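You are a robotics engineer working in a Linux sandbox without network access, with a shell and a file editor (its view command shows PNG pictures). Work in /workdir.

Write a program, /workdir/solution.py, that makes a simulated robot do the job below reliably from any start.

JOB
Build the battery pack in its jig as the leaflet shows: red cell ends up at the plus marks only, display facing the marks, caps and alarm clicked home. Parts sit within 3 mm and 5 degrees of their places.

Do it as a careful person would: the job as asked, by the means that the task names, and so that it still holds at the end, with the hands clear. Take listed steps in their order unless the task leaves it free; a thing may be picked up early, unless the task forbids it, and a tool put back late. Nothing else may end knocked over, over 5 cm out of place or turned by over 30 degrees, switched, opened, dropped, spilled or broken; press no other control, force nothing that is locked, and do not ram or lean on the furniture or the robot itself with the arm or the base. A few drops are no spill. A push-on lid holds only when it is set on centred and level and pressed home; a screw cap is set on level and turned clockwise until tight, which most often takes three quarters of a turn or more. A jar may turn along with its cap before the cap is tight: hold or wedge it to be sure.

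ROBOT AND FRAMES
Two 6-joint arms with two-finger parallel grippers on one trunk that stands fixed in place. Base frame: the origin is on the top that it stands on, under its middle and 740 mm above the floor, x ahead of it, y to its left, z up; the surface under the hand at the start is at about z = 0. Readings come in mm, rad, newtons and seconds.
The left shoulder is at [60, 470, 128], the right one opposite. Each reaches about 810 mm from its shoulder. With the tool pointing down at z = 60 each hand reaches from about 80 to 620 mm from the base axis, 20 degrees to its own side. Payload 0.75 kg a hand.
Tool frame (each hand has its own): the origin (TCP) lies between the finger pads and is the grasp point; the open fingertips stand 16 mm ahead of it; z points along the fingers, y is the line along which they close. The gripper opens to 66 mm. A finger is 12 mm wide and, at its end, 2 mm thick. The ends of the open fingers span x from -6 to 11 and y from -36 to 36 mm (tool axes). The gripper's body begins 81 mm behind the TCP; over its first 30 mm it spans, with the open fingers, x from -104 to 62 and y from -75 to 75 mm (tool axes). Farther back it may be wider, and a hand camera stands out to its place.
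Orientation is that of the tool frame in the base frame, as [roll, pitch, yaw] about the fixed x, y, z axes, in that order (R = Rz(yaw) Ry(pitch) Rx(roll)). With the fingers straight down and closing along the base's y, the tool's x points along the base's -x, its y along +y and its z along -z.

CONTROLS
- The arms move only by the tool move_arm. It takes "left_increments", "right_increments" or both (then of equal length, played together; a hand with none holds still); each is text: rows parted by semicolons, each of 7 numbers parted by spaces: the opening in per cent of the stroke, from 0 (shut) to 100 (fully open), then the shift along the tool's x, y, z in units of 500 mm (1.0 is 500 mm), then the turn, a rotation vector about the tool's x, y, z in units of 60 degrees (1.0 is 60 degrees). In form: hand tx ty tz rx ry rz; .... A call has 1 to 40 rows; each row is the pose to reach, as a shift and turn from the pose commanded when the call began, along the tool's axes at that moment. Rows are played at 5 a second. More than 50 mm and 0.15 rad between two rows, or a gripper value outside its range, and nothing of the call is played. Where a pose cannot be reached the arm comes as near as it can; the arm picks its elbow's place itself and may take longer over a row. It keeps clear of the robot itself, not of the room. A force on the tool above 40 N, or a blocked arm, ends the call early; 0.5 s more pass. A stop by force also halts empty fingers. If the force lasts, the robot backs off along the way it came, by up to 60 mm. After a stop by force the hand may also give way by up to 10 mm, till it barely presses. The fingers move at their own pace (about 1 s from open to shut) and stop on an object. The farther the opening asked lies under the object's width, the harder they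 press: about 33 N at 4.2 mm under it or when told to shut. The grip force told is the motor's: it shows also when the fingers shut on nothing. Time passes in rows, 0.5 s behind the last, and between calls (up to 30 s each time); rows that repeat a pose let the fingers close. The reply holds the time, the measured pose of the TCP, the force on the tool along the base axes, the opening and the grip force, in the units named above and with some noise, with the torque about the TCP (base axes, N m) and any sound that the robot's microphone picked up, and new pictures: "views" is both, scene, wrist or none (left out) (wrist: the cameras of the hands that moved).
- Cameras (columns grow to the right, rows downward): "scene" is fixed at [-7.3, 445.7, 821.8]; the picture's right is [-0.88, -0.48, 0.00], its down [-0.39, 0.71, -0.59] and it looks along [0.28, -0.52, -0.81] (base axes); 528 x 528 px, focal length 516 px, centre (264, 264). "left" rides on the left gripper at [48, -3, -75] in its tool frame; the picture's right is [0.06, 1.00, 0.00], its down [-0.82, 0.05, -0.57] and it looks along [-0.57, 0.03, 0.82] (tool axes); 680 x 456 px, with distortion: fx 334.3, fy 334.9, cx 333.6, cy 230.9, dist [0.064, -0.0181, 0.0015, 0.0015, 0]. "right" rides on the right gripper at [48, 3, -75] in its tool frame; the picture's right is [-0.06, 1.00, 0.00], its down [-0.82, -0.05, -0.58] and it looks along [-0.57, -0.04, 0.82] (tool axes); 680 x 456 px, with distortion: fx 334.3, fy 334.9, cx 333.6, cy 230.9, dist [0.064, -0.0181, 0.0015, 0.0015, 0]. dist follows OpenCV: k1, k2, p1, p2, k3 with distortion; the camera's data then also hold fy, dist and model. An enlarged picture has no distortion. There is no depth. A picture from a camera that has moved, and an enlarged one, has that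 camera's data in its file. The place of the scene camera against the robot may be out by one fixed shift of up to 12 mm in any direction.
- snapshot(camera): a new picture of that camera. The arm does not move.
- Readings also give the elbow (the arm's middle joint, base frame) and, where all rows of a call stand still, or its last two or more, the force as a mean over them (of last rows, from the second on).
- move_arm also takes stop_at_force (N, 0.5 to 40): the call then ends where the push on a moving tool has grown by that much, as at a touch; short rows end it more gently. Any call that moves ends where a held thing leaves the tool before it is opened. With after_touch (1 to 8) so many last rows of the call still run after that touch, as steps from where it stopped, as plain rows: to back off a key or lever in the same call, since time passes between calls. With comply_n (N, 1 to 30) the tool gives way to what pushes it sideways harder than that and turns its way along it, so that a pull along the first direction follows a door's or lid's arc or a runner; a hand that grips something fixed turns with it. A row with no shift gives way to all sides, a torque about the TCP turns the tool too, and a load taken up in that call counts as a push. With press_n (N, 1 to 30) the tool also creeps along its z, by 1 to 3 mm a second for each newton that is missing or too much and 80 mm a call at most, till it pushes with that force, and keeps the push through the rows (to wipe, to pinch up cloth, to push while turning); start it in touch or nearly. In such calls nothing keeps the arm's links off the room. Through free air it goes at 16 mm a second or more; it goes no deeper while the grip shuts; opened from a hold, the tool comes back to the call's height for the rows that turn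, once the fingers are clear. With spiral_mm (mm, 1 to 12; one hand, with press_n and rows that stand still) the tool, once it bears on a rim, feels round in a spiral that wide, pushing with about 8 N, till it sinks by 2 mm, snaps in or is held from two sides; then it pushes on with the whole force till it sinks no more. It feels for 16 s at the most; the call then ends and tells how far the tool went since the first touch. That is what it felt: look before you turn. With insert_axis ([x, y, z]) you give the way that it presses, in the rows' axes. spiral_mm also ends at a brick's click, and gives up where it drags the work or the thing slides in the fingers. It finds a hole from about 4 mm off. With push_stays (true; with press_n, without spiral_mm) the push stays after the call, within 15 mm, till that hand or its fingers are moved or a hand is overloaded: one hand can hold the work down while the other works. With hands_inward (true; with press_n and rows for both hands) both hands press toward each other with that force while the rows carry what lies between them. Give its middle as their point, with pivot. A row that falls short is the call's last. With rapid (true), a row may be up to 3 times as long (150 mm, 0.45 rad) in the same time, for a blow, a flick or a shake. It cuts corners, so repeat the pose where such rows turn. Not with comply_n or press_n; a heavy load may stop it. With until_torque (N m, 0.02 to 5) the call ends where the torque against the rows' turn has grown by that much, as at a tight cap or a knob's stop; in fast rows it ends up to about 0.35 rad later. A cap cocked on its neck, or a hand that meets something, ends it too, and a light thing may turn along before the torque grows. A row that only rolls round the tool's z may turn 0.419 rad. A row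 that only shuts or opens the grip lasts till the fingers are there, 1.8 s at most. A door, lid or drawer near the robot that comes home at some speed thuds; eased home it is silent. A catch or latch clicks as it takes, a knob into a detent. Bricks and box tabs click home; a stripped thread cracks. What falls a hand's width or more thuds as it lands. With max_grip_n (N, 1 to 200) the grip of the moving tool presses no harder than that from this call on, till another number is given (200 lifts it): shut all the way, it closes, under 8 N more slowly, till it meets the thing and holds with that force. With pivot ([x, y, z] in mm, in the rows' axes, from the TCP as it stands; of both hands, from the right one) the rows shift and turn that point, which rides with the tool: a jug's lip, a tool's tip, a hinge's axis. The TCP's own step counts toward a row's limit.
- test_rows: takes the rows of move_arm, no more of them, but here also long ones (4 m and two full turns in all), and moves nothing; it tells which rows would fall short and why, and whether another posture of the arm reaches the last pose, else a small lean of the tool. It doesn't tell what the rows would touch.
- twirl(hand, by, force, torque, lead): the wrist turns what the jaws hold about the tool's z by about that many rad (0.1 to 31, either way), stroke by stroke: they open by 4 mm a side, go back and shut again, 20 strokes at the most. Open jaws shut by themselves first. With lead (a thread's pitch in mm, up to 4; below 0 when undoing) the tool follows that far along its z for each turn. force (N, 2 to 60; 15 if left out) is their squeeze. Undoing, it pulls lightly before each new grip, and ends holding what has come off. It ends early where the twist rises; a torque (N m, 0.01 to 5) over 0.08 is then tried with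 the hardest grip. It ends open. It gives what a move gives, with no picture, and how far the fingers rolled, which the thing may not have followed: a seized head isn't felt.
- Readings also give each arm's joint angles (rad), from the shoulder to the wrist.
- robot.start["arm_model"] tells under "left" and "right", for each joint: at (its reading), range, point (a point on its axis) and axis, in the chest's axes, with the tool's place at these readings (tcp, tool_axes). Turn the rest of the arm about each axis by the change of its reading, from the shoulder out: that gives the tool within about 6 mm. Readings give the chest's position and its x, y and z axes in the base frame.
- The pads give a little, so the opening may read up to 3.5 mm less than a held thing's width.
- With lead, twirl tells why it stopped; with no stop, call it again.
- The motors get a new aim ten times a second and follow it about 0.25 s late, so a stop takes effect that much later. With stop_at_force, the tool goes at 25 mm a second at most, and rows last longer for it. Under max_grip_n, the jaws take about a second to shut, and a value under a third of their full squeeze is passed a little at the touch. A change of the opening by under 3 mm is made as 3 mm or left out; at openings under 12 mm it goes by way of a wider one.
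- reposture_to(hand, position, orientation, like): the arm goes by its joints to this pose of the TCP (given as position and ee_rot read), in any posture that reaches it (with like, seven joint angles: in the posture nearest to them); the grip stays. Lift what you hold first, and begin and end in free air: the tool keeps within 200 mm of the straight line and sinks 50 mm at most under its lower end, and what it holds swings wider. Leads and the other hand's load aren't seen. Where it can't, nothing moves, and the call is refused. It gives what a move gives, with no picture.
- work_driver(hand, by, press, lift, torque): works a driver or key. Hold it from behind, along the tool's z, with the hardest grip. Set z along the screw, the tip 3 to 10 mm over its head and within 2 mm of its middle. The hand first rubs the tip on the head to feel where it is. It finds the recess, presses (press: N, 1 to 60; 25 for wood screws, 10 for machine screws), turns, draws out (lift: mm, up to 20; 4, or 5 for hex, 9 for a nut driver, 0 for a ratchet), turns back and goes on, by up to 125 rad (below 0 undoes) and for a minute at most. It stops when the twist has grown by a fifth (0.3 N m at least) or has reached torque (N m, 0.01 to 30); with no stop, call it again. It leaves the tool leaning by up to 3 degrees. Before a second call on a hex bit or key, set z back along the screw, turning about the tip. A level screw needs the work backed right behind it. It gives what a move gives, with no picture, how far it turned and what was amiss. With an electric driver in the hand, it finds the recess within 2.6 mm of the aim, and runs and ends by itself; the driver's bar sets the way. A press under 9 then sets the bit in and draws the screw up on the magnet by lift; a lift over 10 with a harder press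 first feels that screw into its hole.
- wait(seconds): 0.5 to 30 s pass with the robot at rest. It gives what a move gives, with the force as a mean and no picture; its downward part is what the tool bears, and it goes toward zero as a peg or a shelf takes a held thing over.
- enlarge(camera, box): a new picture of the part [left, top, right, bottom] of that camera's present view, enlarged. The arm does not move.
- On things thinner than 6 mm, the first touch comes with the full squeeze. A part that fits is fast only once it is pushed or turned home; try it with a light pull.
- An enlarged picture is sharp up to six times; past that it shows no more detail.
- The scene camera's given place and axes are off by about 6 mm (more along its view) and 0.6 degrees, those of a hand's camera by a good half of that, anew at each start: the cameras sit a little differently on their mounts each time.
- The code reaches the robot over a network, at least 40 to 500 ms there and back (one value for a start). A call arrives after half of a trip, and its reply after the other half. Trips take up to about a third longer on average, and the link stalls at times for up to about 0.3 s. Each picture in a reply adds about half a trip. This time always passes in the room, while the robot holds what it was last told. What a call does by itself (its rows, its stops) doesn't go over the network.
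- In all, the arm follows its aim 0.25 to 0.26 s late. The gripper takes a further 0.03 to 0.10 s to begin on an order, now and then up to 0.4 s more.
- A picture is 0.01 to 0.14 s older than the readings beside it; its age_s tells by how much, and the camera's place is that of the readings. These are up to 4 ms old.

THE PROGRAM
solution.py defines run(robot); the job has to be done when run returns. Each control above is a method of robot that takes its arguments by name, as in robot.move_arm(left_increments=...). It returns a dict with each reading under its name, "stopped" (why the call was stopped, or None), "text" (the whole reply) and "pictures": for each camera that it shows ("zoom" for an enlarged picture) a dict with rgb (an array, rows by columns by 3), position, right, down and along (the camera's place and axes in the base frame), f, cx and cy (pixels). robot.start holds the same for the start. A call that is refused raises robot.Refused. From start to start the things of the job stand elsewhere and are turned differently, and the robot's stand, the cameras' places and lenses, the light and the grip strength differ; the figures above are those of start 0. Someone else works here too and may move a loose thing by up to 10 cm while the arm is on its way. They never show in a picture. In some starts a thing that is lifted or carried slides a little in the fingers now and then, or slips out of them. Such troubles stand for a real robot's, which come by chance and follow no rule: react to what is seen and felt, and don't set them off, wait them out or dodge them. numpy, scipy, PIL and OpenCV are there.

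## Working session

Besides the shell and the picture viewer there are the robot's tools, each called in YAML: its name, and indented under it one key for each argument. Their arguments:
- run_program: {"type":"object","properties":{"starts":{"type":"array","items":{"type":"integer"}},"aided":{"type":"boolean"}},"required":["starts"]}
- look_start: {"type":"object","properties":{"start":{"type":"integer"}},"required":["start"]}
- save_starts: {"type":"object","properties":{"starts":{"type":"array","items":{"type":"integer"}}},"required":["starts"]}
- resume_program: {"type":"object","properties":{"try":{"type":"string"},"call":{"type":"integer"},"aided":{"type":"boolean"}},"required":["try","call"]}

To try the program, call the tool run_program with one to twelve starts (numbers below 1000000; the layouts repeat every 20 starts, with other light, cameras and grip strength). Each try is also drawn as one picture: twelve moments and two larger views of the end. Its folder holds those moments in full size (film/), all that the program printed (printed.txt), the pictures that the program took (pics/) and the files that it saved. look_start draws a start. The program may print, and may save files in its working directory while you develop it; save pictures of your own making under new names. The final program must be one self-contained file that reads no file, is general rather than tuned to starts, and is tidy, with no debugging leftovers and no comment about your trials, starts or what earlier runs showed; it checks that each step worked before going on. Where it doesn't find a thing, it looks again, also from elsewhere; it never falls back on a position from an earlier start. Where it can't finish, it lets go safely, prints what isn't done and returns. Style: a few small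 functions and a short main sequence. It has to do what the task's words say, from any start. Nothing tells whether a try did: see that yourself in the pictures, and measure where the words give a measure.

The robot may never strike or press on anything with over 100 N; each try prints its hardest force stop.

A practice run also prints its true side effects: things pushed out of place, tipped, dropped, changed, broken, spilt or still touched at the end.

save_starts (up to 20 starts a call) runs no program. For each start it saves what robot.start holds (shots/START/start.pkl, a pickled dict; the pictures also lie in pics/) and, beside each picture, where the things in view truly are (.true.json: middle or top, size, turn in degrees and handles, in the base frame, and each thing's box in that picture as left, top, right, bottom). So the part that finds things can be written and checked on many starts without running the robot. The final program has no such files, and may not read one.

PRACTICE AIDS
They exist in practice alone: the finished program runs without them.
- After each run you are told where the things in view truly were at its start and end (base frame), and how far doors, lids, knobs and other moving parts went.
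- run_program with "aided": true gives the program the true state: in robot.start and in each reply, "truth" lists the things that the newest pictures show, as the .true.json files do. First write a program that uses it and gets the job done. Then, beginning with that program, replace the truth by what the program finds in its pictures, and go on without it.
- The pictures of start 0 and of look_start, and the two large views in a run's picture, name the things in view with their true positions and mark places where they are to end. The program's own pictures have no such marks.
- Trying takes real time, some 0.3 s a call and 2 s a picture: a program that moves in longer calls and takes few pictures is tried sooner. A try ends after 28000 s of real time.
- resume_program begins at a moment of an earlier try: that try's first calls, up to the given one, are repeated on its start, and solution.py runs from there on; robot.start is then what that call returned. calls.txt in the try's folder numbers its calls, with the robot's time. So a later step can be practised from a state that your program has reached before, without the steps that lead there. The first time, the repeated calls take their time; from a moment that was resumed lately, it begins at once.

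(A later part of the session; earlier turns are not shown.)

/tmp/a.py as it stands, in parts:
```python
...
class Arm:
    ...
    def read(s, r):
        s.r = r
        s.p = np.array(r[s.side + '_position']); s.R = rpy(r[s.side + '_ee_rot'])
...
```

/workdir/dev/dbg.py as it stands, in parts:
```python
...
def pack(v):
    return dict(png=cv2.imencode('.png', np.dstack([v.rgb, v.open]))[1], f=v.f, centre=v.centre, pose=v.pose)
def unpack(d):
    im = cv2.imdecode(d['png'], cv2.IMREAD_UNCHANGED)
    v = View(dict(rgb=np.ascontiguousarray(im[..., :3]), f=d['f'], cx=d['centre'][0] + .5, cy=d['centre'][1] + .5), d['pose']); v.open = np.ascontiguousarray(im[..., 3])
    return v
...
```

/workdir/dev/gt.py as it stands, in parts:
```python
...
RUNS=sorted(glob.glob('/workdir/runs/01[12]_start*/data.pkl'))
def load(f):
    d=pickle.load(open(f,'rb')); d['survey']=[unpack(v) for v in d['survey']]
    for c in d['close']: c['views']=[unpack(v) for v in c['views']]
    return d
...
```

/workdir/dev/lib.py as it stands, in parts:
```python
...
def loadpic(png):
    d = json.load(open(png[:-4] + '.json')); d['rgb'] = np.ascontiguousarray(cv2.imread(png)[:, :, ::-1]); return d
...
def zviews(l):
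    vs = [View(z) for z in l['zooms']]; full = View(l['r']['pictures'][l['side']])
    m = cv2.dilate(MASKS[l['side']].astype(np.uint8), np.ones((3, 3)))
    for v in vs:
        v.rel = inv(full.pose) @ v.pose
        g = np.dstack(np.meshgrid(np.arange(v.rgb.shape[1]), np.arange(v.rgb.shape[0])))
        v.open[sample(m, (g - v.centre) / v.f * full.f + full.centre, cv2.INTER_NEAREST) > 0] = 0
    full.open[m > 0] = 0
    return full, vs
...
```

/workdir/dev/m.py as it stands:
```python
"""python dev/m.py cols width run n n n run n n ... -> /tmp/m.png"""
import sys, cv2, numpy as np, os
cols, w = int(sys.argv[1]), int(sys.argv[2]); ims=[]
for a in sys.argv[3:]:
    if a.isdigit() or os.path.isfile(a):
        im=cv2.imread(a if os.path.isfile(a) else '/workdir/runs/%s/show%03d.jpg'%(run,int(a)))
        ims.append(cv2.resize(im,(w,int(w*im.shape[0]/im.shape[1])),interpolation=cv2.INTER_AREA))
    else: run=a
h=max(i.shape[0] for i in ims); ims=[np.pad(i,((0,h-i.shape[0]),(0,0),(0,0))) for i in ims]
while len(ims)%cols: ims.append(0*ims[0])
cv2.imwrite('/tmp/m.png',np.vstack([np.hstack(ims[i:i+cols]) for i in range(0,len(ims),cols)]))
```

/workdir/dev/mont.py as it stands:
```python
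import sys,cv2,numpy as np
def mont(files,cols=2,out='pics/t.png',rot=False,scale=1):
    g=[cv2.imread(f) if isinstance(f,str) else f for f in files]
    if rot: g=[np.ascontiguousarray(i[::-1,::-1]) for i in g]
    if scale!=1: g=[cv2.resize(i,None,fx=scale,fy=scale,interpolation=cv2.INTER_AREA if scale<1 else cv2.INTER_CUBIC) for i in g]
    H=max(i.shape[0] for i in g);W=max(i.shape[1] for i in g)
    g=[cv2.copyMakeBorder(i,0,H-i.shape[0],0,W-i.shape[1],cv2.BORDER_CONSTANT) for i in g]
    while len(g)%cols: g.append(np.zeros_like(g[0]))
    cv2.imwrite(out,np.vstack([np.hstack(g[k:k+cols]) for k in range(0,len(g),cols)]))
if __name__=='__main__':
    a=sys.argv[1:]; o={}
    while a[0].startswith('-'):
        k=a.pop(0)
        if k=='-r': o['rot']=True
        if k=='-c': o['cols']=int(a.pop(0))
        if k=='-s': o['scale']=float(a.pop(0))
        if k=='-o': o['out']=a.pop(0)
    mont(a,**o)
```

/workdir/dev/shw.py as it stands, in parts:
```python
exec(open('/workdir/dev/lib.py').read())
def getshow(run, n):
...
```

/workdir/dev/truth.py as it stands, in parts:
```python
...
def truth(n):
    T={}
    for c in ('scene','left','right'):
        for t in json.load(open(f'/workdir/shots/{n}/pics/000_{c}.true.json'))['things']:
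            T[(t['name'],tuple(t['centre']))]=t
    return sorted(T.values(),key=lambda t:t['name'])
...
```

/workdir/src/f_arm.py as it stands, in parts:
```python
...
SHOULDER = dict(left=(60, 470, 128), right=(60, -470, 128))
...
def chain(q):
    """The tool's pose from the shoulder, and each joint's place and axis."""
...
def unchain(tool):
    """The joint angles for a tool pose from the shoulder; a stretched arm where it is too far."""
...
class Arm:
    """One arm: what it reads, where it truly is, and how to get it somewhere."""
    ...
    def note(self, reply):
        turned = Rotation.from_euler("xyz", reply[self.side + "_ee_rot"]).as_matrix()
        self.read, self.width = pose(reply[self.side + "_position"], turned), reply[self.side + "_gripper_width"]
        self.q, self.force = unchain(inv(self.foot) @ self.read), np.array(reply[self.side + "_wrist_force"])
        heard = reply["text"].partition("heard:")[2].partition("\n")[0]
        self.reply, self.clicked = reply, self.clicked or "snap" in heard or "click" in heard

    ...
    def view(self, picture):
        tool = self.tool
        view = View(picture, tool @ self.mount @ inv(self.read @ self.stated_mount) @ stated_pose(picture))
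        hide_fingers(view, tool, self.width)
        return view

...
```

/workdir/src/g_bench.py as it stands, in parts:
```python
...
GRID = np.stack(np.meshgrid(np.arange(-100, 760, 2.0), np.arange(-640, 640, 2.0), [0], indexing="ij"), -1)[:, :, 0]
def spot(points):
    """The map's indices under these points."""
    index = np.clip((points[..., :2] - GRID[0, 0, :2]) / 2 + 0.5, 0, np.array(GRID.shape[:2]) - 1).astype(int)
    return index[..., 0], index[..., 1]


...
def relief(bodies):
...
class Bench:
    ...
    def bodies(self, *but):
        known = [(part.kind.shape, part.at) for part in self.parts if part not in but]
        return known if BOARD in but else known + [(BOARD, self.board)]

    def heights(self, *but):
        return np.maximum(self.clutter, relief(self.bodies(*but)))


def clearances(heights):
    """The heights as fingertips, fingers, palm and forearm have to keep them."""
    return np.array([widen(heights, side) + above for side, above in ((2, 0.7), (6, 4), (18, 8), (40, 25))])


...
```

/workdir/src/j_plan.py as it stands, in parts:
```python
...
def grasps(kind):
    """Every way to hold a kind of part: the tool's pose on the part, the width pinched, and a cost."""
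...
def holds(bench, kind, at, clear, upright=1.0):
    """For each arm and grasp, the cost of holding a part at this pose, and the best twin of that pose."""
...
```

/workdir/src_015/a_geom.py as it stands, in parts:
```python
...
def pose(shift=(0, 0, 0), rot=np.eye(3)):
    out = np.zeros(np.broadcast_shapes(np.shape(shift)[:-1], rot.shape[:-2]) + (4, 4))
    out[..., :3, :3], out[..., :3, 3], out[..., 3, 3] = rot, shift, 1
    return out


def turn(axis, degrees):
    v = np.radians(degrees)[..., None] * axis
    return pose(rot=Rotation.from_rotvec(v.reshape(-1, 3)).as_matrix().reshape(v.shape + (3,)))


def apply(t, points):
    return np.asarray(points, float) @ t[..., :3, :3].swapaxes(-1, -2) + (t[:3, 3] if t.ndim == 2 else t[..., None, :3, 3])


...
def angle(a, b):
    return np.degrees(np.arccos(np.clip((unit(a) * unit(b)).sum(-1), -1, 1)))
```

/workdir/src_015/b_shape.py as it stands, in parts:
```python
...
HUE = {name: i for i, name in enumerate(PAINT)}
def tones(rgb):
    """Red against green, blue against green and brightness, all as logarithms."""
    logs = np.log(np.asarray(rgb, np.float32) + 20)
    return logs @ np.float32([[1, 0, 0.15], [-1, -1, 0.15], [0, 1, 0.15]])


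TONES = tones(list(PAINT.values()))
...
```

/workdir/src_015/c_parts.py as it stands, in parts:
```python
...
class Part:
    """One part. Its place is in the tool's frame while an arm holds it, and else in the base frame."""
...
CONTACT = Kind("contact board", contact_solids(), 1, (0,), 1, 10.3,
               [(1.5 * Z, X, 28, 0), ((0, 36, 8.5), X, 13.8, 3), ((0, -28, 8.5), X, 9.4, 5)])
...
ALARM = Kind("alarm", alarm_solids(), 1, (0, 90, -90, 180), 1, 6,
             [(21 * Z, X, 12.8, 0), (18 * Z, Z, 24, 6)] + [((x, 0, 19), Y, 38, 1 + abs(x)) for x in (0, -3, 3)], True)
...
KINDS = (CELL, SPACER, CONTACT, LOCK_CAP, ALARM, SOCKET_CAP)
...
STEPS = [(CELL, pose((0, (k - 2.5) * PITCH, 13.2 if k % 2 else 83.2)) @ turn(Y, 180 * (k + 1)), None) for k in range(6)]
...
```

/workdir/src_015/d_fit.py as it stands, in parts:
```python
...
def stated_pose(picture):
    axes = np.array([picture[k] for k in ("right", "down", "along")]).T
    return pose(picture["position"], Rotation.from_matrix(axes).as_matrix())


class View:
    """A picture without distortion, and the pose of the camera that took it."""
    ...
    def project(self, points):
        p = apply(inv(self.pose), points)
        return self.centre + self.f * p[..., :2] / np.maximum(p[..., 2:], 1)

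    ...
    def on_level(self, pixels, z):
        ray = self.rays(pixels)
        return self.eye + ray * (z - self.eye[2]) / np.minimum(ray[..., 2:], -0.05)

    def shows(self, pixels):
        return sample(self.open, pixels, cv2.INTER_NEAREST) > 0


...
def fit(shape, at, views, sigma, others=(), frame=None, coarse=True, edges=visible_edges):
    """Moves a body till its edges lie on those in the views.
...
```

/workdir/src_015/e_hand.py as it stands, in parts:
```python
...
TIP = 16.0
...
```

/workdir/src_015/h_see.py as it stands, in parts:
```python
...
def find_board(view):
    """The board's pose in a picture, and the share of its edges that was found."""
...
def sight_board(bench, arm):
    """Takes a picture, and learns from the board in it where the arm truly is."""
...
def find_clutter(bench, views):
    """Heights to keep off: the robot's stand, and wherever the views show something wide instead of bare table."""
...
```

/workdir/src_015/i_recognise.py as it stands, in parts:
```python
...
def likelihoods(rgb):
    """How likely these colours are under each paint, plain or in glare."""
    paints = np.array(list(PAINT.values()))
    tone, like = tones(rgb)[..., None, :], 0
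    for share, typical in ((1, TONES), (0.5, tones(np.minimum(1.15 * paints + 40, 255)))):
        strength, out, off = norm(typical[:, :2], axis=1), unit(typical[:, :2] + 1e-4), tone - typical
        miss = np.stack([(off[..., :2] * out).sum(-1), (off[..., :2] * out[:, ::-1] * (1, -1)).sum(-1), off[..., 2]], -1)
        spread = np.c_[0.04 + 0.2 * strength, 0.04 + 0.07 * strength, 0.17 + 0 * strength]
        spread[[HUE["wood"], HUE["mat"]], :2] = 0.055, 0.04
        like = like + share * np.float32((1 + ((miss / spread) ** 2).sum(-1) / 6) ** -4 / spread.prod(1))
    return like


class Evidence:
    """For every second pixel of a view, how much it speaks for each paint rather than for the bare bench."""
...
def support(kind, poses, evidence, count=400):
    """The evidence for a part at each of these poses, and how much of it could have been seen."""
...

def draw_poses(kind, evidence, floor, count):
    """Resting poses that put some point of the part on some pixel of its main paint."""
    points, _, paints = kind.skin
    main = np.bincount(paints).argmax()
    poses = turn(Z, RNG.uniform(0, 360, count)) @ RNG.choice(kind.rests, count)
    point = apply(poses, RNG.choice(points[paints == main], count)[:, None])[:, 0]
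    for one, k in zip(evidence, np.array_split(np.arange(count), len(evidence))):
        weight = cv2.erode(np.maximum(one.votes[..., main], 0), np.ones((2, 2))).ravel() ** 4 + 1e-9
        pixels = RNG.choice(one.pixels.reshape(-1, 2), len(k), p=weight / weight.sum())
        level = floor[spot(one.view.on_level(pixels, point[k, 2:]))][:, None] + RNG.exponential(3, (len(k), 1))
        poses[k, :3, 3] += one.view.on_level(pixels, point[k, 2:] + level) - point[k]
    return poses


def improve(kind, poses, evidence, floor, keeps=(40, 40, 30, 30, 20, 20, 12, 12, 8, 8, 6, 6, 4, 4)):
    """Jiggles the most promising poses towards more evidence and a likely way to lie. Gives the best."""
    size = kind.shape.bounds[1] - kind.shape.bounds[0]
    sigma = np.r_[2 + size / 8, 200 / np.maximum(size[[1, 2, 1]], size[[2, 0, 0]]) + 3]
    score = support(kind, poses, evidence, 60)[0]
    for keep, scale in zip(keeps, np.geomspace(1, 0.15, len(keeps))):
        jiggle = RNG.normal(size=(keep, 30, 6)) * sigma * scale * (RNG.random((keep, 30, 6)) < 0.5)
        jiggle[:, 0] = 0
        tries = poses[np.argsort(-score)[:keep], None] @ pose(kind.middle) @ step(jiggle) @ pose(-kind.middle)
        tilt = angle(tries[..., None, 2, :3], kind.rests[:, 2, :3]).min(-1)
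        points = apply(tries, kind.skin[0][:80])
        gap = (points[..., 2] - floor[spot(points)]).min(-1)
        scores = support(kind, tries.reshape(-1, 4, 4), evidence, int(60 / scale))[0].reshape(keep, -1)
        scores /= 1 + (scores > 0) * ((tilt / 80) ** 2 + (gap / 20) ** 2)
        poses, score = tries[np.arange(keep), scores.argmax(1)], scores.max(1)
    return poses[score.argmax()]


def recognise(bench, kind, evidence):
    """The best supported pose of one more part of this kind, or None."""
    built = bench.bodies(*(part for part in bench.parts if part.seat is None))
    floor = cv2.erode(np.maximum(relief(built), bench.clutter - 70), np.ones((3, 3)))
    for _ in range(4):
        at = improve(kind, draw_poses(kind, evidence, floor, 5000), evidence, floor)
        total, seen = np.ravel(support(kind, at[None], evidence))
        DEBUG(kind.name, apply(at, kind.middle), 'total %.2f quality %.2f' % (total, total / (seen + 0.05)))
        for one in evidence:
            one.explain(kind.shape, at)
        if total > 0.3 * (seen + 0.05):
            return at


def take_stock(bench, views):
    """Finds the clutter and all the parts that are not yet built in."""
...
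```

```bash
cd /workdir && cat > dev/replay.py <<'E'
"""Rebuilds the calibrated wide views of a run: python dev/replay.py run -> runs/run/views.pkl"""
exec(open('/workdir/dev/lib.py').read())
run_='/workdir/runs/'+sys.argv[1]; C=pickle.load(open(run_+'/calls.pkl','rb'))
def reply(side,c,pic=None):
    at=pose(SHOULDER[side])@chain(c[3])[0]
    return {side+'_position':at[:3,3],side+'_ee_rot':Rotation.from_matrix(at[:3,:3]).as_euler('xyz'),side+'_gripper_width':c[6],side+'_wrist_force':c[4],'text':'','stopped':None,'pictures':{side:pic}}
P=sorted(glob.glob(run_+'/pics/*.png'),key=lambda f:int(os.path.basename(f).split('_')[0]))
DEBUG=lambda *a:None
class R: pass
arms={}
for side in SHOULDER:
    pic=loadpic(run_+'/pics/000_%s.png'%side); m=pose((48,-3 if side=='left' else 3,-75))
    S0=pickle.load(open('/workdir/shots/0/start.pkl','rb')); r0=pose(S0[side+'_position'],Rotation.from_euler('xyz',S0[side+'_ee_rot']).as_matrix())
    sm=inv(r0)@stated_pose(S0['pictures'][side]); read=stated_pose(pic)@inv(sm)
    r=R(); r.start=reply(side,(0,0,0,unchain(inv(pose(SHOULDER[side]))@read),0*Z,0,66.1),pic); arms[side]=Arm(r,side)
class B(Bench):
    def __init__(s): s.parts=[]; s.arms=list(arms.values()); s.board=None
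bench=B(); out=[]
for f in P[3:]:
    side=f[:-4].split('_')[-1]; n=int(os.path.basename(f).split('_')[0])
    if side=='scene':
        if bench.board is None: bench.board=find_board(View(loadpic(f)))[0]
        out.append((n,'scene',None,None))
    if side not in arms: continue
    arm=arms[side]; pic=loadpic(f)
    cs=[c for c in C if c[0]==side]; eyes=(pose(SHOULDER[side])@chain(np.array([c[3] for c in cs]))[0]@arm.stated_mount)[:,:3,3]
    c=cs[norm(eyes-pic['position'],axis=1).argmin()]
    c=list(c); c[3]=unchain(inv(arm.foot)@stated_pose(pic)@inv(arm.stated_mount))
    arm.note(reply(side,c,pic)); arm.look=lambda: arm.view(pic)
    out.append((n,side,pack(sight_board(bench,arm)),arm.q))
pickle.dump(dict(views=out,board=bench.board),open(run_+'/views.pkl','wb'))
E
(python dev/replay.py 016_start113 2>&1 | tail -3 &) ; time python dev/replay.py 016_start109 2>&1 | tail -3
```

```text
real	0m35.358s
user	0m33.901s
sys	0m0.935s
```

```bash
cd /workdir && cat > dev/vs.py <<'E'
exec(open('/workdir/dev/lib.py').read())
class B(Bench):
    def __init__(s,board): s.board,s.parts,s.clutter=board,[],relief([])
def getviews(run):
    d=pickle.load(open('/workdir/runs/%s/views.pkl'%run,'rb')); V=d['views']
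    surveys=[[unpack(v[2]) for v in V[i+1:i+11]] for i,v in enumerate(V) if v[1]=='scene']
    return B(d['board']),surveys,{v[0]:v[2] for v in V}
def built(bench,n):
    bench.parts=[]
    for kind,seat,_ in STEPS[:n]:
        p=Part(kind,bench.board@seat); p.seat=seat; bench.parts.append(p)
def votepic(e,paint):
    v=e.votes[...,HUE[paint]]; im=e.view.rgb[::2,::2,::-1]//2
    return np.uint8(np.clip(im+np.dstack([np.maximum(-v,0)*40,0*v,np.maximum(v,0)*255]),0,255))
E
cat > /tmp/a1.py <<'E'
exec(open('/workdir/dev/vs.py').read())
bench,S,V=getviews('016_start109'); bench.clutter=find_clutter(bench,S[0]); built(bench,10)
vs=[unpack(V[1154]),unpack(V[1157])]
ev=[Evidence(bench,v) for v in vs]
at=pose((132,-189,0))
for yaw in (0,180):
    a,sh,_=fit(ALARM.shape,at@turn(Z,yaw),vs,[3,3,1,3,3,5]); print(sh,a[:3,3],support(ALARM,a[None],ev), [support(ALARM,a[None],[e]) for e in ev])
ims=[]
for e,v in zip(ev,vs):
    px=v.project(apply(a,ALARM.middle)).astype(int); print(px, v.rgb[px[1]-12:px[1]+12:4,px[0]])
    ims+= [votepic(e,'black')]
bench.clutter=find_clutter(bench,S[1]); ev=[Evidence(bench,v) for v in S[1]]
print([np.round(np.ravel(support(ALARM,a[None],[e])),2) for e in ev], bench.clutter[spot(a[:3,3])])
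ims+=[votepic(e,'black') for e in ev]
mont(ims,4,'/tmp/m.png')
E
python /tmp/a1.py
```

```text
0.5607676550101962 [ 133.07 -188.54    0.96] (array([0.1]), array([0.66])) [(array([0.09]), array([0.25])), (array([0.]), array([0.41]))]
0.7287893722479906 [ 132.77 -188.52    0.94] (array([0.15]), array([0.59])) [(array([0.11]), array([0.24])), (array([0.04]), array([0.35]))]
[343 133] [[ 91  86  82]
 [131 126 123]
 [151 145 140]
 [154 148 145]
 [ 92  88  83]
 [ 92  88  83]]
[340 130] [[30 26 17]
 [29 23 17]
 [31 23 17]
 [27 22 15]
 [28 22 14]
 [38 35 31]]
[array([0., 0.]), array([0., 0.]), array([0., 0.]), array([0.02, 0.06]), array([0., 0.]), array([0., 0.]), array([0., 0.]), array([-0.,  0.]), array([0.1 , 0.17]), array([0.1 , 0.18])] 0.0
```

View /tmp/m.png

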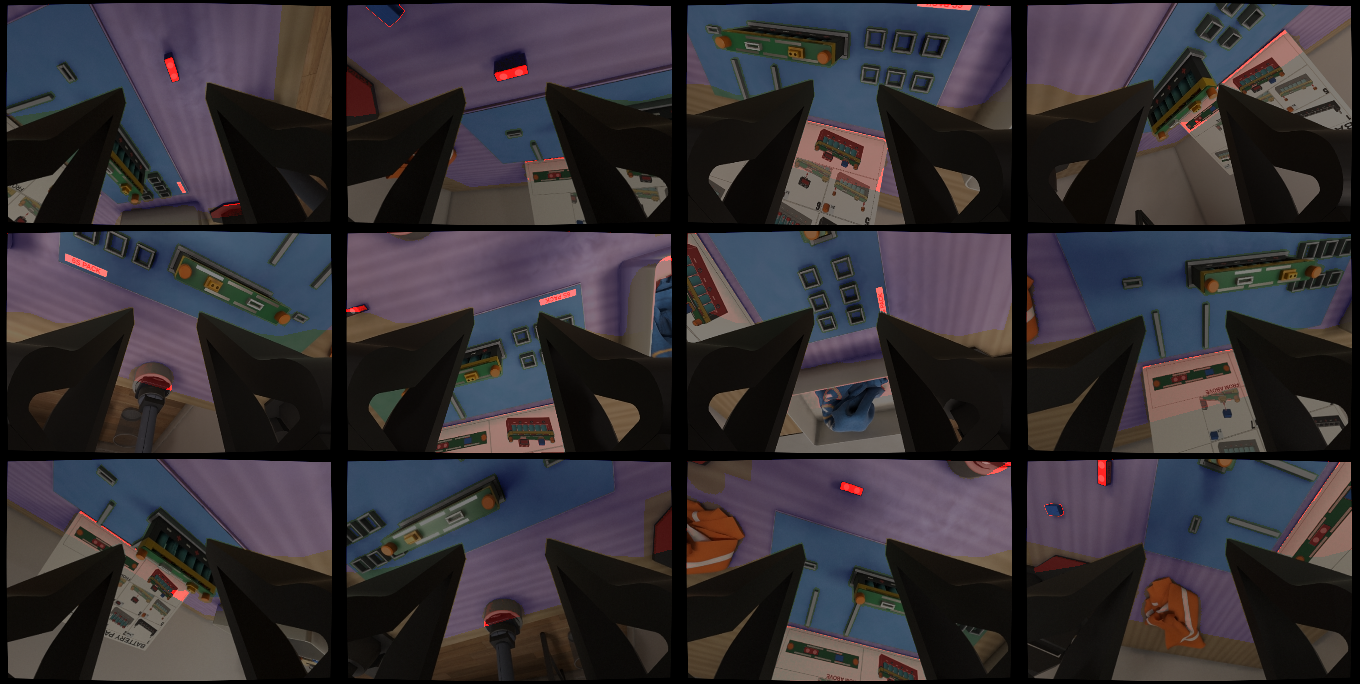

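```bash
cd /workdir && cat dev/rec2.py dev/rec4.py; cat > /tmp/cov.py <<'E'
exec(open('/workdir/dev/vs.py').read())
bench,S,V=getviews('016_start109')
n=sum(v.shows(v.project(GRID+10*Z))&(apply(inv(v.pose),GRID)[...,2]>50) for v in S[0])
print('    '+' '.join('%4d'%y for y in range(400,-441,-60)))
for x in range(480,-21,-50): print('%4d'%x+' '.join('%4d'%n[spot(np.array([x,y,0]))] for y in range(400,-441,-60)))
E
python /tmp/cov.py
```

```text
__name__='x'
exec(open('/workdir/dev/gt.py').read())
class B(Bench):
    def __init__(s,d): s.board,s.parts,s.clutter=d['board'],[],relief([])
ims=[]
for a in sys.argv[1:]:
    r,paint,x,y,z,h=a.split(','); h=int(h)
    d=load(RUNS[int(r)]); b=B(d); b.clutter=find_clutter(b,d['survey']); row=[];row2=[]
    for v in d['survey']:
        e=Evidence(b,v); p=v.project(apply(d['W'],np.float32([x,y,z])))
        im=cv2.resize(np.uint8(e.votes[...,HUE[paint]]*127+128),None,fx=2,fy=2,interpolation=cv2.INTER_NEAREST)
        cr=lambda i: cv2.resize(cv2.getRectSubPix(i,(2*h,2*h),tuple(map(float,p))),(180,180))
        row.append(cr(v.rgb)[:,:,::-1]); row2.append(np.dstack([cr(im)]*3))
    ims+=row+row2
mont(ims,cols=10)
__name__='x'
exec(open('/workdir/dev/gt.py').read())
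G=pickle.load(open('dev/gt.pkl','rb')); KK={k.name:k for k in KINDS}
class B(Bench):
    def __init__(s,d): s.board,s.parts,s.clutter=d['board'],[],relief([])
log=[]
def DEBUG(*a): log.append(a[0])
ims=[]
for f in [RUNS[int(a)] for a in sys.argv[2:]]:
    d=load(f); b=B(d); F=pickle.load(open(f[:-8]+'found.pkl','rb'))
    for c in d['close']:
        n,at,sh,t=[g for g in G[f] if g[3]['centre']==c['t']['centre']][0]; k=KK[n]
        if k not in (LOCK_CAP,SOCKET_CAP,ALARM) or (k is LOCK_CAP and t['tilt']==0 and RNG.random()<0.7): continue
        b.parts=[Part(KK[g[0]],g[1]) for g in G[f] if g[3] is not t]; t0=time.time(); log.clear()
        a0=min([a for m,a in F if m==n],key=lambda a:norm(a[:3,3]-at[:3,3]))
        if norm(a0[:3,3]-at[:3,3])>40: a0=at
        new,merit=best_way_up(k,a0,c['views'],b.bodies())
        L=np.array([l.split() for l in log],float).reshape(-1,2,2).mean(1); L=L[np.argsort(L[:,1]-L[:,0])]
        print(f[14:25],n,t['tilt'],'%.0f'%angle(new[:3,2],Z),'%.2f'%merit,L[:4].ravel(),'%.1fs'%(time.time()-t0))
        fits=[fit(k.shape,new,[v],[2,2,2,2,2,2],b.bodies(),pose(apply(new,k.middle))) for v in c['views']]
        ims+=[cv2.resize(overlay(v,[(k.shape,ft[0])],1)[60:-60,150:-150],(190,168),interpolation=cv2.INTER_AREA) for v,ft in zip(c['views'],fits)]
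mont(ims,cols=8,out=sys.argv[1])
     400  340  280  220  160  100   40  -20  -80 -140 -200 -260 -320 -380 -440
 480   2    2    2    2    4    6    7    6    7    6    6    3    2    3    3
 430   1    2    2    2    4    5    6    6    6    6    6    3    5    4    2
 380   1    1    2    2    4    6    6    7    6    8    7    5    5    3    2
 330   2    2    2    3    7    7    8    8    8    9    7    6    4    4    3
 280   1    2    3    3    6    7    7    7    8    8    8    5    5    3    2
 230   1    2    3    3    3    5    4    6    3    4    4    3    3    2    2
 180   1    1    2    2    3    3    5    5    4    3    3    3    2    2    2
 130   0    0    1    3    2    5    6    6    5    4    3    3    3    1    0
  80   0    0    2    1    2    2    4    4    5    4    2    1    2    1    0
  30   0    0    1    1    2    2    3    2    2    2    2    2    1    1    0
 -20   0    0    1    1    1    2    2    2    2    2    2    1    1    1    0
```

```bash
cd /workdir && cat > dev/stock.py <<'E'
"""take_stock on stored surveys, against the truth."""
__name__='x'
exec(open('/workdir/dev/gt.py').read()); exec(open('/workdir/dev/vs.py').read())
G=pickle.load(open('dev/gt.pkl','rb')); log=[]
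def DEBUG(*a): log.append(a)
def job(i):
    log.clear(); t0=time.time()
    if i<11:
        f=RUNS[i]; d=load(f); b=B(d['board']); views=d['survey']; T=[(g[0],g[1]) for g in G[f]]
    else:
        b,S,V=getviews('016_start109'); built(b,10); views=S[i-10]
        T=[('alarm',pose((132.8,-188.5,0))@turn(Z,180)),('socket cap',pose((42,-280,-1.4)))]
    take_stock(b,views); out='%2d %.0fs '%(i,time.time()-t0); KK={k.name:k for k in KINDS}
    for name,at in T:
        k=KK[name]; m=apply(at,k.middle); c=[p for p in b.parts if p.kind is k and p.seat is None]
        if not c: out+=' MISSING(%s)'%name; continue
        p=min(c,key=lambda p:norm(p.middle-m)); e=norm(p.middle-m); a=angle(p.at[:3,2],at[:3,2]) if not k.clicks else 0
        if k is CONTACT: a=max(a,angle(p.at[:3,1],at[:3,1]))
        if e>5 or a>10: out+=' %s@%s e%.0f a%.0f;'%(name,np.rint(m).astype(int),e,a)
    low=sorted((float(l[2].split()[3]),float(l[2].split()[1]),l[0]) for l in log if len(l)==3)[:3]
    return out+'  low '+str(low)
import multiprocessing as mp, __main__
job.__module__='__main__'; __main__.job=job
with mp.get_context('fork').Pool(2) as P:
    for r in P.imap(job,[int(a) for a in sys.argv[1:]] or range(14)): print(r,flush=True)
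E
export OMP_NUM_THREADS=1 OPENBLAS_NUM_THREADS=1; time python dev/stock.py 2>&1 | cut -c1-220
```

```text
 0 11s   low [(0.74, 0.58, 'cell'), (0.78, 0.91, 'contact board'), (0.81, 1.27, 'alarm')]
 1 11s  cell@[318 289  11] e32 a84;  low [(0.59, 0.28, 'alarm'), (0.65, 0.98, 'contact board'), (0.7, 0.29, 'cell')]
 2 12s  cell@[325 217  45] e3 a12;  low [(0.64, 0.46, 'lock cap'), (0.64, 1.28, 'contact board'), (0.68, 0.39, 'cell')]
 3 12s   low [(0.66, 0.79, 'contact board'), (0.75, 0.29, 'cell'), (0.83, 1.34, 'alarm')]
 4 11s  cell@[342 204  45] e1 a11;  low [(0.66, 0.88, 'contact board'), (0.75, 0.23, 'cell'), (0.83, 0.43, 'cell')]
 5 12s  spacer@[ 339 -230   24] e4 a23;  low [(0.55, 0.81, 'contact board'), (0.83, 0.53, 'cell'), (0.85, 1.28, 'alarm')]
 6 11s   low [(0.68, 0.51, 'contact board'), (0.71, 0.34, 'cell'), (0.77, 0.27, 'cell')]
 7 11s   low [(0.55, 0.76, 'contact board'), (0.77, 0.43, 'cell'), (0.84, 0.97, 'alarm')]
 8 11s  cell@[ 67 259  37] e5 a1; contact board@[ 408 -123   30] e7 a4;  low [(0.67, 0.76, 'contact board'), (0.72, 0.19, 'cell'), (0.8, 1.4, 'alarm')]
 9 11s  cell@[335 203  46] e4 a11; spacer@[191 -38  15] e6 a1; socket cap@[ 200 -260    9] e6 a0;  low [(0.57, 0.36, 'alarm'), (0.64, 0.26, 'cell'), (0.69, 0.96, 'contact board')]
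10 12s  contact board@[377 -23  28] e6 a2;  low [(0.66, 0.93, 'contact board'), (0.75, 0.74, 'alarm'), (0.78, 0.78, 'cell')]
11 6s  alarm@[ 133 -188   15] e489 a0;  low [(0.8, 0.22, 'alarm'), (0.81, 0.22, 'socket cap')]
12 6s  alarm@[ 133 -188   15] e463 a0;  low [(0.78, 0.22, 'alarm'), (0.81, 0.22, 'socket cap')]
13 5s  alarm@[ 133 -188   15] e487 a0;  low [(0.81, 0.22, 'socket cap'), (0.81, 0.23, 'alarm')]
real	1m13.235s
user	2m12.517s
sys	0m6.316s
```

```bash
cd /workdir && diff -rq src src_015; python - <<'E'
def sub(f, a, b):
    s = open('/workdir/' + f).read(); assert s.count(a) == 1, (f, a, s.count(a)); open('/workdir/' + f, 'w').write(s.replace(a, b))
f = 'src/i_recognise.py'
sub(f, '"""How likely these colours are under each paint, plain or in glare."""', '"""How likely these colours are under each paint: plain, in glare, or lit only by the table or the mat."""')
sub(f, '''    for share, typical in ((1, TONES), (0.5, tones(np.minimum(1.15 * paints + 40, 255)))):
''', '''    lights = (1, paints), (0.5, 1.15 * paints + 40), (0.15, paints * (0.6, 0.48, 0.35)), (0.15, paints * (0.38, 0.5, 0.42))
    for share, colours in lights:
        typical = tones(np.minimum(colours, 255))
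''')
sub(f, "def improve(kind, poses, evidence, floor, keeps=", "def improve(kind, poses, evidence, floor, likely, keeps=")
sub(f, "    score = support(kind, poses, evidence, 60)[0]\n", "    score = support(kind, poses, evidence, 60)[0] * likely[spot(poses[:, :3, 3])]\n")
sub(f, "        scores /= 1 + (scores > 0) * ((tilt / 80) ** 2 + (gap / 20) ** 2)\n",
       "        scores *= np.where(scores > 0, likely[spot(points.mean(-2))] / (1 + (tilt / 80) ** 2 + (gap / 20) ** 2), 1)\n")
sub(f, '''def recognise(bench, kind, evidence):
    """The best supported pose of one more part of this kind, or None."""
    built = bench.bodies(*(part for part in bench.parts if part.seat is None))
    floor = cv2.erode(np.maximum(relief(built), bench.clutter - 70), np.ones((3, 3)))
    for _ in range(4):
        at = improve(kind, draw_poses(kind, evidence, floor, 5000), evidence, floor)
''', '''def recognise(bench, kind, evidence, near=None):
    """The best supported pose of one more part of this kind, anywhere or near a point; or None."""
    built = bench.bodies(*(part for part in bench.parts if part.seat is None))
    floor = cv2.erode(relief(built), np.ones((3, 3)))
    likely = np.where(cv2.erode(bench.clutter, np.ones((9, 9))) > 25, 0.2, 1.0)
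    if near is not None:
        likely *= norm(GRID - near * (1, 1, 0), axis=2) < 50
    for _ in range(4):
        at = improve(kind, draw_poses(kind, evidence, floor, likely, 5000), evidence, floor, likely)
''')
sub(f, "def draw_poses(kind, evidence, floor, count):", "def draw_poses(kind, evidence, floor, likely, count):")
sub(f, "        weight = cv2.erode(np.maximum(one.votes[..., main], 0), np.ones((2, 2))).ravel() ** 4 + 1e-9\n",
       "        weight = cv2.erode(np.maximum(one.votes[..., main], 0), np.ones((2, 2))) ** 4\n        weight = (weight * likely[spot(one.view.on_level(one.pixels, 20))]).ravel() + 1e-9\n")
E
export OMP_NUM_THREADS=1 OPENBLAS_NUM_THREADS=1; time python dev/stock.py 2>&1 | cut -c1-220
```

```text
Files src/f_arm.py and src_015/f_arm.py differ
Files src/g_bench.py and src_015/g_bench.py differ
Files src/j_plan.py and src_015/j_plan.py differ
Files src/k_skills.py and src_015/k_skills.py differ
Files src/l_main.py and src_015/l_main.py differ
 0 14s   low [(0.76, 0.59, 'cell'), (0.76, 0.91, 'contact board'), (0.83, 0.33, 'cell')]
 1 14s   low [(0.59, 0.43, 'alarm'), (0.68, 0.95, 'contact board'), (0.77, 0.31, 'cell')]
 2 14s   low [(0.45, 0.27, 'lock cap'), (0.63, 1.18, 'contact board'), (0.74, 0.41, 'cell')]
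 3 13s   low [(0.71, 0.87, 'lock cap'), (0.72, 0.28, 'cell'), (0.72, 0.81, 'contact board')]
 4 14s   low [(0.72, 0.91, 'contact board'), (0.76, 0.24, 'cell'), (0.78, 0.75, 'lock cap')]
 5 13s  spacer@[ 339 -230   24] e3 a25;  low [(0.56, 0.77, 'contact board'), (0.8, 0.86, 'spacer'), (0.84, 0.55, 'cell')]
 6 14s  cell@[316 166  47] e6 a16;  low [(0.66, 0.32, 'lock cap'), (0.68, 0.51, 'contact board'), (0.74, 0.36, 'cell')]
 7 14s   low [(0.59, 0.75, 'contact board'), (0.78, 0.44, 'cell'), (0.85, 0.59, 'lock cap')]
 8 15s  cell@[ 67 259  37] e6 a2; contact board@[ 408 -123   30] e6 a3;  low [(0.7, 0.17, 'cell'), (0.7, 0.75, 'contact board'), (0.82, 0.57, 'lock cap')]
 9 14s  cell@[335 203  46] e5 a12; spacer@[191 -38  15] e6 a2; socket cap@[ 200 -260    9] e6 a0;  low [(0.59, 0.42, 'alarm'), (0.63, 0.26, 'cell'), (0.75, 0.97, 'contact board')]
10 13s  spacer@[ 125 -145   11] e2 a10; contact board@[377 -23  28] e8 a4;  low [(0.67, 0.88, 'contact board'), (0.78, 0.8, 'cell'), (0.81, 0.78, 'alarm')]
11 8s   low [(0.64, 0.31, 'alarm'), (0.82, 0.22, 'socket cap')]
12 7s   low [(0.61, 0.3, 'alarm'), (0.8, 0.22, 'socket cap')]
13 7s   low [(0.64, 0.32, 'alarm'), (0.81, 0.22, 'socket cap')]
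real	1m30.574s
user	2m45.779s
sys	0m7.087s
```

```bash
cd /workdir && python - <<'E'
def sub(f, a, b):
    s = open('/workdir/' + f).read(); assert s.count(a) == 1, (f, a, s.count(a)); open('/workdir/' + f, 'w').write(s.replace(a, b))
f = 'src/i_recognise.py'
sub(f, "plain, in glare, or lit only by the table or the mat.", "plain, in glare, or black in the table's or the mat's light.")
sub(f, '''    lights = (1, paints), (0.5, 1.15 * paints + 40), (0.15, paints * (0.6, 0.48, 0.35)), (0.15, paints * (0.38, 0.5, 0.42))
    for share, colours in lights:
''', '''    shaded = [(0.15 * (paints.max(1) < 60), paints * light) for light in ((0.6, 0.48, 0.35), (0.38, 0.5, 0.42))]
    for share, colours in [(1, paints), (0.5, 1.15 * paints + 40)] + shaded:
''')
E
export OMP_NUM_THREADS=1 OPENBLAS_NUM_THREADS=1; python dev/stock.py 2>&1 | cut -c1-220; grep -h "MOVE contact\|MOVE spacer" runs/016*/debug.txt | cut -c1-120
```

```text
 0 14s   low [(0.74, 0.58, 'cell'), (0.79, 0.91, 'contact board'), (0.84, 0.33, 'cell')]
 1 14s   low [(0.59, 0.3, 'alarm'), (0.65, 0.97, 'contact board'), (0.76, 0.29, 'cell')]
 2 14s   low [(0.61, 0.45, 'lock cap'), (0.63, 1.29, 'contact board'), (0.73, 0.39, 'cell')]
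 3 14s   low [(0.65, 0.78, 'contact board'), (0.74, 0.29, 'cell'), (0.76, 1.34, 'alarm')]
 4 14s   low [(0.66, 0.88, 'contact board'), (0.75, 0.24, 'cell'), (0.81, 0.5, 'cell')]
 5 15s  spacer@[ 339 -230   24] e2 a21;  low [(0.55, 0.82, 'contact board'), (0.82, 0.53, 'cell'), (0.85, 0.61, 'lock cap')]
 6 15s  cell@[316 166  47] e3 a11;  low [(0.69, 0.51, 'contact board'), (0.73, 0.34, 'cell'), (0.79, 0.47, 'lock cap')]
 7 14s   low [(0.56, 0.76, 'contact board'), (0.77, 0.43, 'cell'), (0.87, 0.96, 'alarm')]
 8 14s  cell@[ 67 259  37] e7 a3;  low [(0.63, 0.74, 'contact board'), (0.69, 0.17, 'cell'), (0.84, 1.42, 'alarm')]
 9 13s  spacer@[191 -38  15] e7 a1;  low [(0.57, 0.41, 'alarm'), (0.64, 0.26, 'cell'), (0.68, 0.96, 'contact board')]
10 13s  contact board@[377 -23  28] e6 a3; socket cap@[  27 -264    9] e6 a0;  low [(0.66, 0.92, 'contact board'), (0.78, 0.77, 'cell'), (0.79, 0.78, 'alarm')]
11 7s   low [(0.64, 0.3, 'alarm'), (0.81, 0.22, 'socket cap')]
12 7s   low [(0.64, 0.3, 'alarm'), (0.81, 0.22, 'socket cap')]
13 8s   low [(0.65, 0.31, 'alarm'), (0.81, 0.22, 'socket cap')]
MOVE spacer [ 287.53 -300.64   16.45] right cost 49.7 True t 752.5 tilts 46 40 width 28 cpu 97
MOVE contact board [ 403.51 -135.44   25.47] right cost 4.6 True t 868.6 tilts 3 0 width 28.0 cpu 100
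MOVE spacer [386.85 111.57  19.65] left cost 7.1 True t 902.4 tilts 20 20 width 28 cpu 99
MOVE contact board [ 428.99 -136.     26.35] right cost 4.0 True t 1039.2 tilts 2 0 width 28.0 cpu 101
MOVE spacer [162.09  54.02   9.74] left cost 4.1 True t 849.9 tilts 11 10 width 28 cpu 114
MOVE contact board [ 424.33 -139.31   24.88] right cost 6.1 True t 977.2 tilts 3 0 width 28.0 cpu 116
MOVE contact board [ 424.73 -139.8    24.79] right cost 4.5 True t 1143.0 tilts 1 0 width 28.0 cpu 134
MOVE spacer [ 140.35 -160.34   10.85] right cost 0.7 True t 722.5 tilts 4 0 width 28 cpu 98
MOVE contact board [394.65 -39.95  22.6 ] left cost 8.4 True t 822.1 tilts 23 20 width 28.0 cpu 101
MOVE spacer [392.02 124.74  17.74] left cost 6.0 True t 882.2 tilts 1 0 width 28 cpu 100
MOVE contact board [340.56 -77.89  25.1 ] right cost 9.5 True t 1020.7 tilts 4 0 width 9.4 cpu 103
MOVE spacer [ 340.38 -185.61   26.42] right cost 1.3 True t 747.9 tilts 12 10 width 28 cpu 98
MOVE contact board [ 276.19 -361.92   19.18] right cost 101.9 True t 850.0 tilts 17 10 width 13.8 cpu 101
MOVE spacer [ 374.38 -193.13   24.88] right cost 3.0 True t 688.5 tilts 9 0 width 28 cpu 100
MOVE contact board [ 424.3  -135.27   23.07] right cost 11.3 True t 789.3 tilts 7 0 width 9.4 cpu 103
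MOVE contact board [ 423.35 -135.07   23.77] right cost 9.7 True t 932.3 tilts 6 0 width 9.4 cpu 121
```

```bash
cd /workdir && cat > /tmp/pc.py <<'E'
import sys; sys.argv=['x']
exec(open('/workdir/dev/pl.py').read())
f=RUNS[3]; d=load(f); bench=B(d); bench.clutter=find_clutter(bench,d['survey'])
bench.parts=[Part(KK[g[0]],g[1]) for g in G[f]]
for kind,seat,ref in STEPS[:7]:
    p=[p for p in bench.parts if p.kind is kind and p.seat is None][0]; p.at=bench.board@seat; p.seat=seat
p=[p for p in bench.parts if p.kind is CONTACT][0]
clear=clearances(bench.heights(p)); on,w,own=grasps(CONTACT)
s=holds(bench,CONTACT,p.at,clear)[0]; e=holds(bench,CONTACT,bench.board@STEPS[7][1],clear,1.8)[0]
for width in set(w):
    t=np.where(w==width,s+e,1e9); i=np.unravel_index(t.argmin(),t.shape); print(width,(w==width).sum(),i,s[i],e[i],apply(on[i[1]],TIP*Z), np.where(w==width,s,1e9).min(), np.where(w==width,e,1e9).min())
E
python /tmp/pc.py
```

```text
9.4 21 (np.int64(1), np.int64(112)) 2.9663663049306406 2.75 [  0.  -28.    4.5] 2.9663663049306406 2.75
28.0 72 (np.int64(1), np.int64(55)) 2.247274386846697 0.25 [ 0.   0.  -2.5] 2.247274386846697 0.0
13.8 22 (np.int64(1), np.int64(82)) 3.572341841962821 4.371659037132965 [ 0.   36.26  7.02] 2.067082371209516 1.7764733409960771
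```

```bash
cd /workdir && awk '/MOVE contact/{c++} c==1' runs/016_start108/debug.txt | awk '/TROUBLE/{exit} 1' | sed 's/  */ /g' | cut -c1-110 | awk '{a[NR]=$0} END{for(i=1;i<=NR;i++) if (a[i] !~ /step/ || i>NR-6) print a[i]}';  awk '/MOVE contact/{c++} c==2' runs/016_start108/debug.txt | grep -v step | head -7 | sed 's/  */ /g'; grep -v step runs/016_start112/debug.txt | grep -B14 TROUBLE | sed 's/  */ /g' | cut -c1-120
```

```text
MOVE contact board [ 424.33 -139.31 24.88] right cost 6.1 True t 977.2 tilts 3 0 width 28.0 cpu 116
 sight right share 0.69 [ 0.27 -1.59 0.18 -0.19 -0.08 -0. ] [0.49 0.29 0.27 0.05 0.11 0.08]
 refit share 0.73 [ 0.69 -0.51 1.94 -1.75 -2.76 -1.94] wide 1
 [show 29]
 looks [-0.14 -0.32] [0.31 0.33]
 step [ 1.66 0.85 12.75] [ 0.67 -0.5 -0.01] [0.9 1.4 4.8] 
 step [ 0.24 -0.62 7.58] [ 0.56 -0.49 0.01] [3. 2.1 4.1] 
 step [ 0.43 -0.7 6.68] [ 0.67 -0.49 0.01] [1.7 1.2 4.8] 
 step [-1.43 -2.22 0.7 ] [ 0.11 0.09 -0.04] [-7.3 -7.2 0.4] 
 step [-0.06 -1.23 -0.6 ] [-0. 0.21 -0.05] [-11.1 -9.6 -0.5] 
 gripped 0.0 of 28.0 [ 2.18 -1.02 1.2 0.6 0.4 -0.01]
MOVE contact board [ 424.73 -139.8 24.79] right cost 4.5 True t 1143.0 tilts 1 0 width 28.0 cpu 134
 sight right share 0.71 [-0.4 -0.64 0.23 -0.07 0.22 0.11] [0.52 0.32 0.27 0.08 0.13 0.08]
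 refit share 0.77 [-0.01 0.19 1.84 0.71 -0.72 1.32] wide 1
 [show 30]
 looks [-0.12 -0.3 ] [0.33 0.33]
 gripped 26.7 of 28.0 [-0.19 -0.58 0.5 0.51 -0.24 0.31]
 sight right share 0.69 [ 1.83 -2.39 -0.41 -0.22 -0.07 -0.17] [0.58 0.76 0.53 0.1 0.11 0.06]
socket cap [ 90.01 -206.84 7.13] total 0.71 quality 0.89
 merits [0.79 0.48 0.46 0.45]
 merits [0.79 0.79 0.52 0.51]
 [show 51]
 way up [ 89.29 -206.45 7.63] [-0.96 -0.28 -0.02] merit 0.79
 sight right share 0.73 [ 0.16 -0.14 -0.3 0.07 -0.17 -0.03] [0.69 0.57 0.59 0.11 0.11 0.09]
 merits [0.79 0.45 0.45 0.35]
 merits [0.82 0.66 0.23 0.19]
 [show 52]
 way up [ 88.2 -207.67 6.74] [-0.96 -0.29 -0.03] merit 0.82
MOVE socket cap [ 88.2 -207.67 6.74] right cost 13.5 True t 1310.1 tilts 42 50 width 21.0 cpu 145
 sight right share 0.68 [-0.06 2.84 1.28 0.54 -0.08 0. ] [0.56 0.5 0.33 0.1 0.09 0.05]
 refit share 0.00 [ 0.06 -0.31 -0.17 -0.37 -0.04 0.26] wide 4
 [show 53]
TROUBLE the socket cap is not where it was
```

```bash
cd /workdir && n=$(awk '/TROUBLE/{p=1} p&&/MOVE/{q=1} q&&/show/{gsub(/[^0-9]/,""); print; exit}' runs/016_start112/debug.txt); python dev/m.py 3 440 016_start112 52 53 $n; awk '/TROUBLE/{p=1} p' runs/016_start112/debug.txt | grep "MOVE\|refit\|gripped" | cut -c1-130;  awk '/MOVE socket/{p=1} p' runs/016_start112/debug.txt | head -14 | sed 's/  */ /g'
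```

```text
MOVE socket cap [  67.26 -291.62    6.11] right cost 26.5 False t 1467.5 tilts 21 20 width 21.0 cpu 169
  refit share 0.75 [-2.42 -0.04  1.6   2.    4.11  0.19] wide 1
  gripped 20.2 of 21.0 [ 0.61  0.42 -0.54 -0.09  0.37  0.37]
  refit share 0.84 [ 0.32  1.16 -1.4   2.77 -0.75  1.03] wide 1
MOVE socket cap [ 112.4  -210.95    6.99] right cost 14.5 True t 1595.7 tilts 41 50 width 21.0 cpu 177
  refit share 0.85 [ 0.09  0.56 -0.46 -0.19 -0.34 -0.09] wide 1
  gripped 20.0 of 21.0 [1.18 0.47 0.41 0.18 0.43 0.78]
  refit share 0.73 [-0.28  2.16  0.19 -0.64  0.25  0.09] wide 1
  refit share 0.79 [ 0.27 -2.66  1.14  0.25 -0.27 -0.38] wide 1
MOVE socket cap [ 88.2 -207.67 6.74] right cost 13.5 True t 1310.1 tilts 42 50 width 21.0 cpu 145
 step [ 0.72 -1.59 -8.04] [-0.04 -0.21 -0.01] [-0.3 0.6 -7. ] 
 step [ 0.57 -0.44 -4.51] [ 0.12 -0.3 -0.17] [ 0. 1.7 -6.3] 
 step [ 1.18 -0.26 -0.38] [ 0.06 -0.46 -0.25] [ 0. 1.7 -6. ] 
 sight right share 0.68 [-0.06 2.84 1.28 0.54 -0.08 0. ] [0.56 0.5 0.33 0.1 0.09 0.05]
 step [ 2.01 -0.28 58.32] [-0.19 -0.44 -0.06] [-0.5 1.2 4.6] 
 step [ 0.72 -0.53 54.66] [-0.19 -0.41 -0.03] [0.9 0.7 4.5] 
 step [-0.39 -0.29 50.1 ] [-0.28 -0.41 0.05] [-1.4 1.1 4.8] 
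 step [-0.73 0.38 45.33] [-0.22 -0.34 0.16] [-1.1 1. 5.4] 
 step [-0.93 0.04 37.61] [-0.24 -0.28 0.22] [-1.6 1. 5.2] 
 step [ 0.45 0.04 29.72] [-0.24 -0.32 0.52] [-1.8 0. 4.5] 
 step [ 0.43 -0.41 22.18] [ 0.21 -0.07 -0.04] [-1.6 0.9 4.9] 
 step [-0.25 0.61 14.96] [ 0.15 -0.02 -0.14] [-1.3 -0.2 5.1] 
 step [ 0.47 -1.34 8.36] [ 0.14 -0.01 -0.09] [-0.4 0.8 4.6] 
```

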